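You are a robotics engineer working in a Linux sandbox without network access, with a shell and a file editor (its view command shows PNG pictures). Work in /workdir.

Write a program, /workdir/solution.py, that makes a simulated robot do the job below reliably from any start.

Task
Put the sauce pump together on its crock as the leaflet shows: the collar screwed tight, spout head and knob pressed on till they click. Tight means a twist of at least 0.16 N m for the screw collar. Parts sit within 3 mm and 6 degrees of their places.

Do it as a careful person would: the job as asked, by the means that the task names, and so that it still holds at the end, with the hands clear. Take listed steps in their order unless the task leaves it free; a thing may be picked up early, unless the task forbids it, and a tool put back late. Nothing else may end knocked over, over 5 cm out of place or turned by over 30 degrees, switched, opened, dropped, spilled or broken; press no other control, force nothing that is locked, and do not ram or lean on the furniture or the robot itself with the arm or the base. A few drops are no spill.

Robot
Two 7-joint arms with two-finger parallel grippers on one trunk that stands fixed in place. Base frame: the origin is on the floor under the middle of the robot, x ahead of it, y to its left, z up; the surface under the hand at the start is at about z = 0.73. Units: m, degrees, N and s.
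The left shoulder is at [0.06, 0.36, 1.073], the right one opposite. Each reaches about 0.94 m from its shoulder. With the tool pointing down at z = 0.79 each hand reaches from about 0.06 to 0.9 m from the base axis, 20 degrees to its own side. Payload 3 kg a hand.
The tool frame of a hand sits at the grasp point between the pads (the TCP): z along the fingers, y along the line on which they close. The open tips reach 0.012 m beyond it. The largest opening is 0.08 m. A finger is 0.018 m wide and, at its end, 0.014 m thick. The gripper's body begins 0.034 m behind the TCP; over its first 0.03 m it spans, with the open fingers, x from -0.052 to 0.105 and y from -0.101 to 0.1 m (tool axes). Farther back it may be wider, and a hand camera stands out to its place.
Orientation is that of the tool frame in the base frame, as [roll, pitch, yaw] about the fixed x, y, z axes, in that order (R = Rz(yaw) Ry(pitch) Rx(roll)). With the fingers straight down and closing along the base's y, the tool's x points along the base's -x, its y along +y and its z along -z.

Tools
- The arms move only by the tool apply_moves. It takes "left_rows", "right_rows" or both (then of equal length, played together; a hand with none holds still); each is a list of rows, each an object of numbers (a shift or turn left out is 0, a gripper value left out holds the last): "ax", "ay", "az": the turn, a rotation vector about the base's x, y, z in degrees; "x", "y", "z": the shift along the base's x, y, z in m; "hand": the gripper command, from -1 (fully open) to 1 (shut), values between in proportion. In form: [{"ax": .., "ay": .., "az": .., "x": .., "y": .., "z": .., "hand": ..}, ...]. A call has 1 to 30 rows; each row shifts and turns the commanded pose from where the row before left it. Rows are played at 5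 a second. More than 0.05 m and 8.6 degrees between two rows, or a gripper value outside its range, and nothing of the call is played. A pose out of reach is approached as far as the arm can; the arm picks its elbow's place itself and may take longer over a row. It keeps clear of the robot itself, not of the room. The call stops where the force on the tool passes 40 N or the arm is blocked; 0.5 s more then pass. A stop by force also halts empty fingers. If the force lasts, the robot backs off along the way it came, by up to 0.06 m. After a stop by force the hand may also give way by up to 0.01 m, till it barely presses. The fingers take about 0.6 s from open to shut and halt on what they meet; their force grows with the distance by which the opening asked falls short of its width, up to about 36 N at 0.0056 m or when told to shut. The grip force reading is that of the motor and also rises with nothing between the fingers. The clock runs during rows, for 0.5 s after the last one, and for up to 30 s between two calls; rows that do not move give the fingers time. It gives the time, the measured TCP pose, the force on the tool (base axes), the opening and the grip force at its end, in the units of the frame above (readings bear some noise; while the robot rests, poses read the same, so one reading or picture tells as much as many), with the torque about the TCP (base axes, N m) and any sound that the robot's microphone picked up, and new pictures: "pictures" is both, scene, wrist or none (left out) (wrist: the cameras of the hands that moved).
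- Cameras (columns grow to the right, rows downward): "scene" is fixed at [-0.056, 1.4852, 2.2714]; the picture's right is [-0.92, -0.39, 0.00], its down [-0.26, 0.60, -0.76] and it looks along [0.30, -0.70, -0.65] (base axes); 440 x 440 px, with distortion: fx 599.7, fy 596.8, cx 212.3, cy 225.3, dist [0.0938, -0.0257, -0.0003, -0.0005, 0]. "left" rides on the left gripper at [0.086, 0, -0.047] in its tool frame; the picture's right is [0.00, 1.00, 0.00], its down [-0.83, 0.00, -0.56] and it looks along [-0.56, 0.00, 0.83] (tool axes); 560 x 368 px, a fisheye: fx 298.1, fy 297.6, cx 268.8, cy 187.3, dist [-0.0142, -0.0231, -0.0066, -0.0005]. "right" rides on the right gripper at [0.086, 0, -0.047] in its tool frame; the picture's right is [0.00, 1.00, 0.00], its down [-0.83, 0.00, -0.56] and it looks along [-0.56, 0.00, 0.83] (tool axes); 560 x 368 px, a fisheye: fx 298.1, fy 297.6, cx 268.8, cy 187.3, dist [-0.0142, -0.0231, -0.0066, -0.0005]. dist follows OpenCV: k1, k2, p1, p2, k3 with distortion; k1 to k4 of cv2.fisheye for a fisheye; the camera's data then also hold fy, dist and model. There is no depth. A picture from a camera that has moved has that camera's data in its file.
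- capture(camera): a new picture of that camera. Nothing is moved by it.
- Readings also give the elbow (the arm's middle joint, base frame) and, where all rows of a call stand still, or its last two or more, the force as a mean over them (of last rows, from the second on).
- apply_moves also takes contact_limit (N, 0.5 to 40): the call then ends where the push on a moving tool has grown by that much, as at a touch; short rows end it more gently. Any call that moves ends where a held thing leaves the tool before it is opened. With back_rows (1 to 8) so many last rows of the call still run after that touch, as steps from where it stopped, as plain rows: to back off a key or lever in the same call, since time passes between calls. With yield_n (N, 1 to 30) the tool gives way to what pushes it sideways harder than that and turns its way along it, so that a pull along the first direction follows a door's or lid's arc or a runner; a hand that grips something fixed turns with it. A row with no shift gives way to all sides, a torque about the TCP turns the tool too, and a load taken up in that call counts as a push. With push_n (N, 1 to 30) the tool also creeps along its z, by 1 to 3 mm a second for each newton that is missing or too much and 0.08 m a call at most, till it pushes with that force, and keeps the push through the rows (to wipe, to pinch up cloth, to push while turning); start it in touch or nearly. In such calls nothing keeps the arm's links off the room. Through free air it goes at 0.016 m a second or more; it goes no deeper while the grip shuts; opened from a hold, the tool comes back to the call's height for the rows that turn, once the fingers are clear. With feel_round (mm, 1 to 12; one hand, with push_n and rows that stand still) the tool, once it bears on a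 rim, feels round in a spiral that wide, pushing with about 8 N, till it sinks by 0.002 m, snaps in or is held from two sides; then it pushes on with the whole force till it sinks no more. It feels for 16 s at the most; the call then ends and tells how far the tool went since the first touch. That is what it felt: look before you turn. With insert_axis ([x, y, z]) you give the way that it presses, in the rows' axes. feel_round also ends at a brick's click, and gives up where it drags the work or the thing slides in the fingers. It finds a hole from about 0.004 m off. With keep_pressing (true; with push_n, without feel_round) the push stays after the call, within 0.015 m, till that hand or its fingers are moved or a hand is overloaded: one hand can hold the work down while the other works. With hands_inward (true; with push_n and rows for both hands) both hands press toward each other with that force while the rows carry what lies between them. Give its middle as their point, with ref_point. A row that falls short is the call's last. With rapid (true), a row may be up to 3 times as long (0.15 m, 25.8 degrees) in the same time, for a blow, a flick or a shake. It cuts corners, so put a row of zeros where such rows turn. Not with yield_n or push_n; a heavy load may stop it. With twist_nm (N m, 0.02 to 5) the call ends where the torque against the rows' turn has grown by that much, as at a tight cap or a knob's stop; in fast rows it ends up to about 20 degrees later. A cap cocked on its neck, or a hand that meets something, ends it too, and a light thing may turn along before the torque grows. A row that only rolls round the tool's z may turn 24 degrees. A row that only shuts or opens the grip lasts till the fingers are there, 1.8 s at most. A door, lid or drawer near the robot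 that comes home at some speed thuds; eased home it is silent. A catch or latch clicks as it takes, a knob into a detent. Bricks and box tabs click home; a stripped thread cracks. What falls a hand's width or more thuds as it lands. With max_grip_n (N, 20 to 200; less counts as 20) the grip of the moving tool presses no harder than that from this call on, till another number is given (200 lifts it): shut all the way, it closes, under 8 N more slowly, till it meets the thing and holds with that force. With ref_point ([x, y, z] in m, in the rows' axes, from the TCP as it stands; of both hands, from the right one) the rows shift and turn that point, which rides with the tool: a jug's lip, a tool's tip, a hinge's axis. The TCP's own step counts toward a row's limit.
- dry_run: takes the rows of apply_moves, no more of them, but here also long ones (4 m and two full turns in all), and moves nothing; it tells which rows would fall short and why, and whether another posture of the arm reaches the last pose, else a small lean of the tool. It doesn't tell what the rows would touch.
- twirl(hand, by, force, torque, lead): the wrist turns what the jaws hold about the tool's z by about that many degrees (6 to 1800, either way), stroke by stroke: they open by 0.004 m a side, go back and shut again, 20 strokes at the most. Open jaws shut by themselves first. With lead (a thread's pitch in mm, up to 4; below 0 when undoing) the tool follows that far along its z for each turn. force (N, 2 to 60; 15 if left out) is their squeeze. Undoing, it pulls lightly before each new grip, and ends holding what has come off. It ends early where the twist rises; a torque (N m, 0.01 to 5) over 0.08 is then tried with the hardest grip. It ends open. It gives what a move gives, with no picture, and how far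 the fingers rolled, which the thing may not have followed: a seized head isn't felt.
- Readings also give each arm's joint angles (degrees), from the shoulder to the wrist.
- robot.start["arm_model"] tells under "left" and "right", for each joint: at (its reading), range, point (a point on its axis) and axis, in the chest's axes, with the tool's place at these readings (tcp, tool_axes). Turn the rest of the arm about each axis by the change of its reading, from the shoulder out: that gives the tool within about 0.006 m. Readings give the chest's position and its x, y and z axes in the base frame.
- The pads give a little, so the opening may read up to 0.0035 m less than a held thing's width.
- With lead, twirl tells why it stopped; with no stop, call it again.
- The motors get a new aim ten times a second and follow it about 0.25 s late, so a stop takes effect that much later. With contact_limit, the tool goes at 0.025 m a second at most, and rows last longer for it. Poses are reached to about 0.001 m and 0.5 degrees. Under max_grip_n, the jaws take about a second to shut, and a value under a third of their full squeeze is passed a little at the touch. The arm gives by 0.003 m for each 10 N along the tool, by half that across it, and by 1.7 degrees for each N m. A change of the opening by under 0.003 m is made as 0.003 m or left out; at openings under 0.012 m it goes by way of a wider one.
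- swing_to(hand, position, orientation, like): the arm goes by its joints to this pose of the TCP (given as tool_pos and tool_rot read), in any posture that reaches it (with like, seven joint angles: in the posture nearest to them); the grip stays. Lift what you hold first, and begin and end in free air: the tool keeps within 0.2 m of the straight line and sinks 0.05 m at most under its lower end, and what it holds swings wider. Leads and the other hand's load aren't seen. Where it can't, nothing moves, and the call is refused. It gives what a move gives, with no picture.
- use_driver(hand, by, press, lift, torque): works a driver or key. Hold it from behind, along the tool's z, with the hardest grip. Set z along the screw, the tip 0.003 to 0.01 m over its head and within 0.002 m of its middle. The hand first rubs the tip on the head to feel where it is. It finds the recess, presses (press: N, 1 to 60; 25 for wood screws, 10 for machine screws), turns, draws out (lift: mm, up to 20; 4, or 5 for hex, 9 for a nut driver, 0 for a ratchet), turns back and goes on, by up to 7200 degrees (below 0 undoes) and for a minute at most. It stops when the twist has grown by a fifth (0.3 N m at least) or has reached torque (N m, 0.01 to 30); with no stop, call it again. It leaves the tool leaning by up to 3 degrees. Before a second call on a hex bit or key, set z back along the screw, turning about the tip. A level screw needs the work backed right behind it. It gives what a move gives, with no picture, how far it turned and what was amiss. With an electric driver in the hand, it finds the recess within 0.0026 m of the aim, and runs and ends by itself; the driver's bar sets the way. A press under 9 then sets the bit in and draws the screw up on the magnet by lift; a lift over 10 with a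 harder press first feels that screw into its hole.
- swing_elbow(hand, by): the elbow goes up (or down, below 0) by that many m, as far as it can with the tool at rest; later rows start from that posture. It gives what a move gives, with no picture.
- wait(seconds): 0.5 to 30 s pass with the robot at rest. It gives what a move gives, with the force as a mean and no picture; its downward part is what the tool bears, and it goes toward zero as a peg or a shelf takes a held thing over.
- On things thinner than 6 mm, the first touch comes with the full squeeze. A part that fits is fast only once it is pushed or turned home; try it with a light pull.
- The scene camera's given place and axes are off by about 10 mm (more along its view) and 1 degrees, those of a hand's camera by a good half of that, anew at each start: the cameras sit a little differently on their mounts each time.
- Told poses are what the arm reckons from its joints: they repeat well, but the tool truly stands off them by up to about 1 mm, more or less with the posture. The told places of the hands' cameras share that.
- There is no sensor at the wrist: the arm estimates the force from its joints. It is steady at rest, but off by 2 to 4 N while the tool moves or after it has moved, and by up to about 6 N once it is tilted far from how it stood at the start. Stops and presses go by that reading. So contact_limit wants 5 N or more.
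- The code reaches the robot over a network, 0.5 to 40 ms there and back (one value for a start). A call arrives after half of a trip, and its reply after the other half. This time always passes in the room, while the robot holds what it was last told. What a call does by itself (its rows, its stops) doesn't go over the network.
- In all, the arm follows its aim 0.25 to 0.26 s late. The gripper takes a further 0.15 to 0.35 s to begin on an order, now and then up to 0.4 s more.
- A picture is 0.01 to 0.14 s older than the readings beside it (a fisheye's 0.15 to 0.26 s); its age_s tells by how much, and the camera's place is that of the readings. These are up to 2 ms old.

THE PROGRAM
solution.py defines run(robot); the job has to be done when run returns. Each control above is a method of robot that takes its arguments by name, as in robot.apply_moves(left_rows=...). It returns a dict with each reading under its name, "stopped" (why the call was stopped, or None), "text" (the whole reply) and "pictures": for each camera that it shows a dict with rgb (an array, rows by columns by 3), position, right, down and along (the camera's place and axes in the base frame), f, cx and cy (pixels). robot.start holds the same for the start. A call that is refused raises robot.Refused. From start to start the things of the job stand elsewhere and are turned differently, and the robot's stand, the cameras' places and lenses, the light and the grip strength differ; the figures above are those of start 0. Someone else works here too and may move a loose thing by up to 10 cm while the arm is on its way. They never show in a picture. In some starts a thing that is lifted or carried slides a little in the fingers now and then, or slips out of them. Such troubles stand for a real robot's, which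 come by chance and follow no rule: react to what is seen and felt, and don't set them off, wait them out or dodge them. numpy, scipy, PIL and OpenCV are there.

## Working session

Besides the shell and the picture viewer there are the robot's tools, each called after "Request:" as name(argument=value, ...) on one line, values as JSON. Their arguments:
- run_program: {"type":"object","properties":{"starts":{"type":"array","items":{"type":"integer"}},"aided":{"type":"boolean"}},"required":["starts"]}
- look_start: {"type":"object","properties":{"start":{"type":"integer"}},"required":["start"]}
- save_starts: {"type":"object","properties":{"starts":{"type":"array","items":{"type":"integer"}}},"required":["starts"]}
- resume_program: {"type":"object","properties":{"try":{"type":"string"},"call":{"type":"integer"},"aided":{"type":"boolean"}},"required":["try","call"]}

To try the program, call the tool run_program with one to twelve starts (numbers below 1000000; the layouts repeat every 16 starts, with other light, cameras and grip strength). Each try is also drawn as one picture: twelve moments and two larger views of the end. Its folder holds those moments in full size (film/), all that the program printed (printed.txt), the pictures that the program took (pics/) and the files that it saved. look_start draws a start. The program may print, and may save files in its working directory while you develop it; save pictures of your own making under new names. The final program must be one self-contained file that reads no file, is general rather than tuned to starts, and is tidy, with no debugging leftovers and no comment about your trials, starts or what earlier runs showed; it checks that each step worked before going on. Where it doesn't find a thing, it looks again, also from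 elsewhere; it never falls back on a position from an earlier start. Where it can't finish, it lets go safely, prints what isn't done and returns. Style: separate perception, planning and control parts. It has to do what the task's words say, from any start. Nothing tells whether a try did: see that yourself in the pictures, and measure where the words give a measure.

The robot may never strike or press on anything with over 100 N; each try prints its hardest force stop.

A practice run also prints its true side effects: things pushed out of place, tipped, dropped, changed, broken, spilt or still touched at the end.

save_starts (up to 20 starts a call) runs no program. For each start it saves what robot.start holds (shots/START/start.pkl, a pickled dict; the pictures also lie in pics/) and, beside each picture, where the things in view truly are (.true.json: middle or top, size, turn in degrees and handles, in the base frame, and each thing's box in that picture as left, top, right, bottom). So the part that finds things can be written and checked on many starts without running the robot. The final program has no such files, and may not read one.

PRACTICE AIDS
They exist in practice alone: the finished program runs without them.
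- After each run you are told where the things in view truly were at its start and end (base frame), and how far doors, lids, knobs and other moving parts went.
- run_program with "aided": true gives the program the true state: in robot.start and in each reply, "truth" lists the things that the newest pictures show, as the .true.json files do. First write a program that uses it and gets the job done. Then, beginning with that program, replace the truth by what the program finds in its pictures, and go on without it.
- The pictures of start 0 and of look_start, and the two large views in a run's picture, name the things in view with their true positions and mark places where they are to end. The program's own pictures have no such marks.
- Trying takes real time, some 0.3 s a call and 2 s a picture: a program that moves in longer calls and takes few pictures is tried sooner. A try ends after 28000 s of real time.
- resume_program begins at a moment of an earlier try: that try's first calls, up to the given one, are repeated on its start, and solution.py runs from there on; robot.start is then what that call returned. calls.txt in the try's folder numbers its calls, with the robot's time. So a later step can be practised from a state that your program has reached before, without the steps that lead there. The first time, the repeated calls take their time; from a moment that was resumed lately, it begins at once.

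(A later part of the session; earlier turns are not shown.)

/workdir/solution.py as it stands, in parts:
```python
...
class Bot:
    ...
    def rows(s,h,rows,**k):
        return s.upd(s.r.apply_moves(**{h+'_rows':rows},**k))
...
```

```bash
cd /workdir; df -h . | tail -1; ls runs/013_start13/pics | head -6; cat runs/013_start13/pics/$(ls runs/013_start13/pics | grep json | head -1); cat > dev/lay.py <<'EOF'
import json,glob,numpy as np
P=['sauce crock','crock lid','pump barrel','valve ball','pump spring','pump plunger','screw collar','spout head','push knob']
for s in range(16):
    T={}
    for f in glob.glob(f'shots/{s}/**/*.true.json',recursive=True):
        d=json.load(open(f))
        for t in (d if isinstance(d,list) else d.get('things',d.get('truth'))):
            T[t['name']+('' if t['name'] in P else str(t['centre'][:2]))]=t
    def hub(n):
        t=T[n]; c=np.array(t['centre'][:2])
        if n=='spout head': a=np.radians(t['yaw']-90); c=c-0.0325*np.array([np.cos(a),np.sin(a)])
        return c
    L=[t for k,t in T.items() if k.startswith('leaflet')]
    c=hub('sauce crock') if 'sauce crock' in T else None
    print(s,'crock',c,T['sauce crock']['yaw'] if c is not None else None,'leaf',[(l['centre'][:2],l['yaw']) for l in L if abs(l['centre'][1])<0.4])
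    print('    ',' '.join(f"{n.split()[-1]}({hub(n)[0]:.2f},{hub(n)[1]:.2f})d{np.linalg.norm(hub(n)-c)*1000:.0f}" for n in P[1:] if n in T))
EOF
python dev/lay.py
```

```text
/dev/vda        252G  1.6G   80G   2% /
377_left.json
377_left.png
379_left.json
379_left.png
381_left.json
381_left.png
{"position": [0.626, 0.2104, 0.9918], "right": [0.9384, -0.3453, 0.0056], "down": [-0.2871, -0.771, 0.5684], "along": [-0.192, -0.5351, -0.8227], "f": 298.1, "cx": 268.8, "cy": 187.3, "fy": 297.6, "dist": [-0.0142, -0.0231, -0.0066, -0.0005], "model": "fisheye", "age_s": 0.187}0 crock [ 0.723 -0.07 ] -4.0 leaf []
     lid(0.76,0.22)d295 barrel(0.66,0.06)d142 ball(0.86,-0.16)d166 spring(0.53,-0.12)d200 plunger(0.58,-0.05)d143 collar(0.62,0.20)d283 head(0.58,0.06)d193 knob(0.76,0.10)d179
1 crock [0.696 0.151] 68.0 leaf []
     lid(0.56,0.26)d174 barrel(0.71,0.03)d118 ball(0.67,-0.11)d266 spring(0.58,-0.20)d371 plunger(0.57,0.08)d150 collar(0.54,0.14)d159 head(0.84,0.01)d203 knob(0.83,0.22)d146
2 crock [0.761 0.058] 141.0 leaf []
     lid(0.77,0.22)d162 barrel(0.84,-0.07)d157 ball(0.56,0.07)d201 spring(0.67,-0.10)d187 plunger(0.79,-0.19)d249 collar(0.58,0.18)d215 head(0.72,-0.18)d242 knob(0.56,-0.01)d215
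3 crock [0.742 0.069] 72.0 leaf []
     lid(0.70,0.21)d147 barrel(0.49,-0.06)d277 ball(0.72,-0.18)d252 spring(0.56,-0.07)d229 plunger(0.61,-0.05)d173 collar(0.53,0.11)d215 head(0.72,-0.10)d175 knob(0.51,0.01)d236
4 crock [0.771 0.049] -94.0 leaf [([0.976, 0.004], -89.0)]
     lid(0.74,0.22)d174 barrel(0.63,0.02)d148 ball(0.55,0.21)d275 spring(0.67,0.09)d104 plunger(0.60,0.09)d174 collar(0.61,0.25)d263 head(0.79,-0.07)d121 knob(0.64,0.32)d305
5 crock [ 0.742 -0.022] 8.0 leaf []
     lid(0.74,0.14)d161 barrel(0.52,-0.06)d227 ball(0.49,-0.16)d287 spring(0.52,0.06)d237 plunger(0.78,-0.16)d146 collar(0.62,0.15)d211 head(0.64,-0.04)d104 knob(0.50,0.14)d292
6 crock [0.685 0.118] -87.0 leaf []
     lid(0.74,0.29)d178 barrel(0.78,-0.01)d155 ball(0.72,-0.09)d207 spring(0.80,0.09)d113 plunger(0.79,0.16)d111 collar(0.61,0.29)d189 head(0.58,0.13)d109 knob(0.51,0.20)d192
7 crock [0.621 0.119] -14.0 leaf [([0.942, -0.022], -93.0)]
     lid(0.77,0.31)d241 barrel(0.75,0.20)d151 ball(0.76,-0.14)d293 spring(0.48,-0.11)d268 plunger(0.58,0.01)d112 collar(0.49,0.20)d154 head(0.70,0.01)d134 knob(0.64,0.24)d123
8 crock [ 0.656 -0.032] -140.0 leaf [([0.935, -0.069], -88.0)]
     lid(0.73,0.13)d181 barrel(0.79,-0.14)d170 ball(0.53,-0.08)d133 spring(0.60,0.17)d207 plunger(0.51,-0.01)d147 collar(0.58,0.09)d148 head(0.66,-0.25)d216 knob(0.49,0.18)d268
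9 crock [ 0.596 -0.046] 99.0 leaf []
     lid(0.64,0.14)d196 barrel(0.66,-0.26)d221 ball(0.57,-0.30)d252 spring(0.70,-0.20)d181 plunger(0.77,-0.20)d232 collar(0.71,0.00)d121 head(0.74,-0.10)d158 knob(0.53,0.16)d221
10 crock [ 0.552 -0.03 ] -97.0 leaf [([0.939, -0.027], -90.0)]
     lid(0.66,0.13)d193 barrel(0.70,-0.21)d232 ball(0.67,-0.05)d123 spring(0.76,-0.11)d217 plunger(0.75,-0.19)d258 collar(0.54,0.15)d181 head(0.76,-0.02)d208 knob(0.52,0.08)d115
11 crock [0.534 0.07 ] 82.0 leaf [([0.934, 0.004], -90.0)]
     lid(0.75,0.13)d229 barrel(0.77,-0.11)d299 ball(0.71,-0.00)d195 spring(0.61,-0.05)d146 plunger(0.59,-0.31)d381 collar(0.63,-0.15)d240 head(0.51,-0.10)d167 knob(0.63,0.19)d153
12 crock [0.662 0.138] -27.0 leaf []
     lid(0.66,0.29)d157 barrel(0.77,0.02)d161 ball(0.51,0.06)d173 spring(0.74,-0.05)d206 plunger(0.63,-0.09)d226 collar(0.66,-0.01)d149 head(0.54,0.15)d125 knob(0.49,0.27)d214
13 crock [0.598 0.127] 6.0 leaf []
     lid(0.69,0.28)d174 barrel(0.70,0.11)d101 ball(0.61,-0.10)d225 spring(0.61,0.01)d116 plunger(0.75,-0.07)d255 collar(0.54,0.32)d200 head(0.70,-0.01)d173 knob(0.54,0.24)d126
14 crock [0.702 0.1  ] -93.0 leaf []
     lid(0.79,0.27)d185 barrel(0.54,-0.11)d265 ball(0.55,0.27)d224 spring(0.76,-0.00)d119 plunger(0.73,-0.09)d189 collar(0.64,0.21)d130 head(0.81,0.09)d113 knob(0.61,0.29)d213
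15 crock [ 0.721 -0.011] -62.0 leaf []
     lid(0.73,0.16)d168 barrel(0.73,-0.21)d202 ball(0.64,-0.13)d140 spring(0.60,0.07)d146 plunger(0.84,-0.27)d281 collar(0.50,-0.04)d222 head(0.77,-0.13)d133 knob(0.61,0.13)d179
```

```bash
cd /workdir; mkdir -p src; cat > dev/e13.py <<'EOF'
import numpy as np, pickle, cv2
from scipy.spatial.transform import Rotation as Rot
DOWN=np.diag([-1.,1.,-1.])
def tool(yaw,tilt): return Rot.from_euler('ZY',[yaw,tilt],degrees=True).as_matrix()@DOWN
def run(robot):
    last=dict(robot.start); out=[]; truth={}
    def note(r):
        for t in r.get('truth') or []: truth[(t['name'],tuple(t['centre']))]=t
    note(last)
    st={h:[0.,0.] for h in ('left','right')}
    def go(h,p,yaw,tilt):
        p0=np.array(last[h+'_tool_pos']); R0=Rot.from_euler('xyz',last[h+'_tool_rot'],degrees=True).as_matrix()
        y0,t0=st[h]; d=np.array(p)-p0
        n=int(np.ceil(max(np.linalg.norm(d)/0.045,np.hypot(yaw-y0,tilt-t0)/8,1))); rows=[]
        for i in range(1,n+1):
            R=tool(y0+(yaw-y0)*i/n,t0+(tilt-t0)*i/n); w=Rot.from_matrix(R@R0.T).as_rotvec(degrees=True); R0=R
            rows.append(dict(zip(('x','y','z','ax','ay','az'),map(float,np.r_[d/n,w]))))
        rows+=[{'x':0.}]*2
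        for i in range(0,len(rows),30):
            r=robot.apply_moves(**{h+'_rows':rows[i:i+30]}); last.update(r)
            if r['stopped'] or 'reach' in r['text']: print(h,p,yaw,r['text'][:150])
        st[h]=[yaw,tilt]
    go('right',[0.40,-0.48,1.05],0,0)
    for h,s in (('left',1),('right',-1)):
        for x,y,yaw,tilt in [(0.52,0.24,0,10),(0.72,0.14,0,0),(0.66,0.26,-90,0),(0.76,0.24,-150,0),(0.52,0.0,0,10),(0.66,0.02,80,0)]:
            go(h,[x,s*y,1.0],s*yaw,tilt)
            r=robot.capture(camera=h); note(r)
            out.append(dict(arm=h,pic=r['pictures'][h],pos=last[h+'_tool_pos'],rot=last[h+'_tool_rot'],width=last[h+'_grip_width'],joints=last[h+'_joint angles'],truth=r.get('truth')))
        if h=='left': go(h,[0.40,0.48,1.05],0,0)
    pickle.dump(dict(views=out,truth=list(truth.values()),start=robot.start),open('survey.pkl','wb'))
    print([ (round(v['joints'][6])) for v in out])
EOF
cp dev/e13.py solution.py
```

```text
(no output)
```

Request:
run_program(starts=[0,1,2], aided=true)

```text
start 0: the program ran to its end; ended at 41 s after 26 calls; force stops 0; side effects: none; picture: runs/014_start0/film.png
truly, at the start (base frame, m): sauce crock middle [0.723, -0.07, 0.782], turned -4.0 degrees; crock lid middle [0.763, 0.222, 0.744], turned 38.0 degrees; pump barrel middle [0.66, 0.057, 0.794], turned -87.0 degrees; valve ball middle [0.863, -0.159, 0.739], turned 121.0 degrees; pump spring middle [0.53, -0.123, 0.76], turned 54.0 degrees; pump plunger middle [0.582, -0.047, 0.774], turned 165.0 degrees; screw collar middle [0.624, 0.195, 0.747], turned -126.0 degrees; spout head middle [0.555, 0.079, 0.747], turned -118.0 degrees; push knob middle [0.764, 0.104, 0.74], turned -103.0 degrees; large tier middle [0.61,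 -0.347, 0.743], turned -90.0 degrees; small parts board middle [0.6, -0.137, 0.742], turned -90.0 degrees; tier spacer middle [0.59, -0.477, 0.738], turned -90.0 degrees; fountain basin middle [0.78, -0.332, 0.745], turned -90.0 degrees; crank grip middle [0.65, 0.375, 0.752], turned -90.0 degrees; tier spacer middle [0.59, -0.557, 0.738], turned -90.0 degrees; fountain base middle [0.74, -0.517, 0.772], turned -90.0 degrees
truly, at the end (base frame, m): sauce crock middle [0.723, -0.07, 0.782], turned -4.0 degrees; crock lid middle [0.763, 0.222, 0.744], turned 38.0 degrees; pump barrel middle [0.66, 0.057, 0.794], turned -87.0 degrees; valve ball middle [0.863, -0.159, 0.739], turned 121.0 degrees; pump spring middle [0.53, -0.123, 0.76], turned 54.0 degrees; pump plunger middle [0.582, -0.047, 0.774], turned 165.0 degrees; screw collar middle [0.624, 0.195, 0.747], turned -126.0 degrees; spout head middle [0.555, 0.079, 0.747], turned -118.0 degrees; push knob middle [0.764, 0.104, 0.74], turned -103.0 degrees; small parts board middle [0.6, -0.137, 0.742], turned -90.0 degrees; churn crank middle [0.6, 0.485, 0.753], turned -90.0 degrees; leaflet middle [0.999, -0.043, 0.863], turned -91.0 degrees; crank grip middle [0.65, 0.375, 0.752], turned -90.0 degrees; large tier middle [0.61, -0.347, 0.743], turned -90.0 degrees; fountain basin middle [0.78, -0.332, 0.745], turned -90.0 degrees; can lid middle [0.7, 0.48, 0.743], turned -90.0 degrees
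[12, 21, -77, -132, 36, 110, 12, 20, -77, -132, 36, 110]

start 1: the program ran to its end; ended at 41 s after 26 calls; force stops 0; side effects: none; picture: runs/014_start1/film.png
truly, at the start (base frame, m): sauce crock middle [0.696, 0.151, 0.782], turned 68.0 degrees; crock lid middle [0.557, 0.255, 0.744], turned 0.0 degrees; pump barrel middle [0.713, 0.034, 0.794], turned 87.0 degrees; valve ball middle [0.666, -0.113, 0.739], turned 160.0 degrees; pump spring middle [0.577, -0.2, 0.76], turned 42.0 degrees; pump plunger middle [0.566, 0.077, 0.774], turned -84.0 degrees; screw collar middle [0.537, 0.142, 0.747], turned 12.0 degrees; spout head middle [0.811, 0.024, 0.747], turned -123.0 degrees; push knob middle [0.827, 0.216, 0.74], turned -122.0 degrees; large tier middle [0.61, -0.297, 0.743], turned -90.0 degrees; crank grip middle [0.65, 0.425, 0.752], turned -90.0 degrees; small parts board middle [0.6, -0.087, 0.742], turned -90.0 degrees; fountain basin middle [0.78, -0.282, 0.745], turned -90.0 degrees; crank nut middle [0.72, 0.425, 0.741], turned -90.0 degrees; tier spacer middle [0.59, -0.427, 0.738], turned -90.0 degrees; churn crank middle [0.6, 0.535, 0.753], turned -90.0 degrees
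truly, at the end (base frame, m): sauce crock middle [0.696, 0.151, 0.782], turned 68.0 degrees; crock lid middle [0.557, 0.255, 0.744], turned 0.0 degrees; pump barrel middle [0.713, 0.034, 0.794], turned 87.0 degrees; valve ball middle [0.666, -0.113, 0.739], turned 160.0 degrees; pump spring middle [0.577, -0.2, 0.76], turned 42.0 degrees; pump plunger middle [0.566, 0.077, 0.774], turned -84.0 degrees; screw collar middle [0.537, 0.142, 0.747], turned 12.0 degrees; spout head middle [0.811, 0.024, 0.747], turned -123.0 degrees; push knob middle [0.827, 0.216, 0.74], turned -122.0 degrees; small parts board middle [0.6, -0.087, 0.742], turned -90.0 degrees; leaflet middle [0.987, 0.045, 0.863], turned -91.0 degrees; churn crank middle [0.6, 0.535, 0.753], turned -90.0 degrees; large tier middle [0.61, -0.297, 0.743], turned -90.0 degrees; fountain basin middle [0.78, -0.282, 0.745], turned -90.0 degrees; crank grip middle [0.65, 0.425, 0.752], turned -90.0 degrees; can lid middle [0.7, 0.53, 0.743], turned -90.0 degrees
[12, 21, -76, -132, 37, 110, 13, 19, -77, -133, 36, 109]

start 2: the program ran to its end; ended at 41 s after 26 calls; force stops 0; side effects: none; picture: runs/014_start2/film.png
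truly, at the start (base frame, m): sauce crock middle [0.761, 0.058, 0.782], turned 141.0 degrees; crock lid middle [0.77, 0.22, 0.744], turned -114.0 degrees; pump barrel middle [0.845, -0.075, 0.794], turned 61.0 degrees; valve ball middle [0.56, 0.072, 0.739], turned -13.0 degrees; pump spring middle [0.67, -0.105, 0.76], turned 134.0 degrees; pump plunger middle [0.786, -0.19, 0.774], turned 71.0 degrees; screw collar middle [0.582, 0.177, 0.747], turned -108.0 degrees; spout head middle [0.729, -0.149, 0.747], turned 172.0 degrees; push knob middle [0.559, -0.015, 0.74], turned 25.0 degrees; small parts board middle [0.6, -0.137, 0.742], turned -90.0 degrees; large tier middle [0.61, -0.347, 0.743], turned -90.0 degrees; crank grip middle [0.65, 0.375, 0.752], turned -90.0 degrees; crank nut middle [0.72, 0.375, 0.741], turned -90.0 degrees; tier spacer middle [0.59, -0.477, 0.738], turned -90.0 degrees; fountain basin middle [0.78, -0.332, 0.745], turned -90.0 degrees
truly, at the end (base frame, m): sauce crock middle [0.761, 0.058, 0.782], turned 141.0 degrees; crock lid middle [0.77, 0.22, 0.744], turned -114.0 degrees; pump barrel middle [0.845, -0.075, 0.794], turned 61.0 degrees; valve ball middle [0.56, 0.072, 0.739], turned -13.0 degrees; pump spring middle [0.67, -0.105, 0.76], turned 134.0 degrees; pump plunger middle [0.786, -0.19, 0.774], turned 71.0 degrees; screw collar middle [0.582, 0.177, 0.747], turned -108.0 degrees; spout head middle [0.729, -0.149, 0.747], turned 172.0 degrees; push knob middle [0.559, -0.015, 0.74], turned 25.0 degrees; small parts board middle [0.6, -0.137, 0.742], turned -90.0 degrees; churn crank middle [0.6, 0.485, 0.753], turned -90.0 degrees; leaflet middle [1.001, 0.022, 0.863], turned -91.0 degrees; crank grip middle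 [0.65, 0.375, 0.752], turned -90.0 degrees; large tier middle [0.61, -0.347, 0.743], turned -90.0 degrees; fountain basin middle [0.78, -0.332, 0.745], turned -90.0 degrees; can lid middle [0.7, 0.48, 0.743], turned -90.0 degrees
[12, 20, -78, -133, 36, 109, 12, 19, -78, -133, 36, 109]
```

```bash
cd /workdir; ls runs
```

```text
002_start0
003_start0
004_start13
005_start13
006_start13
007_start13
008_start13
009_start13
010_start13
011_start13
012_start13
013_start13
014_start0
014_start1
014_start2
```

```bash
cd /workdir; cat > dev/sv.py <<'EOF'
import pickle,sys,cv2,numpy as np
def sheet(ims,cols,out):
    while len(ims)%cols: ims.append(np.zeros_like(ims[0]))
    cv2.imwrite(out,np.vstack([np.hstack(ims[i:i+cols]) for i in range(0,len(ims),cols)]))
if __name__=='__main__':
    d=pickle.load(open(sys.argv[1]+'/survey.pkl','rb'))
    sheet([v['pic']['rgb'][::-1,::-1,::-1] for v in d['views']],3,'view/a.png')
EOF
python dev/sv.py runs/014_start0
```

```text
(no output)
```

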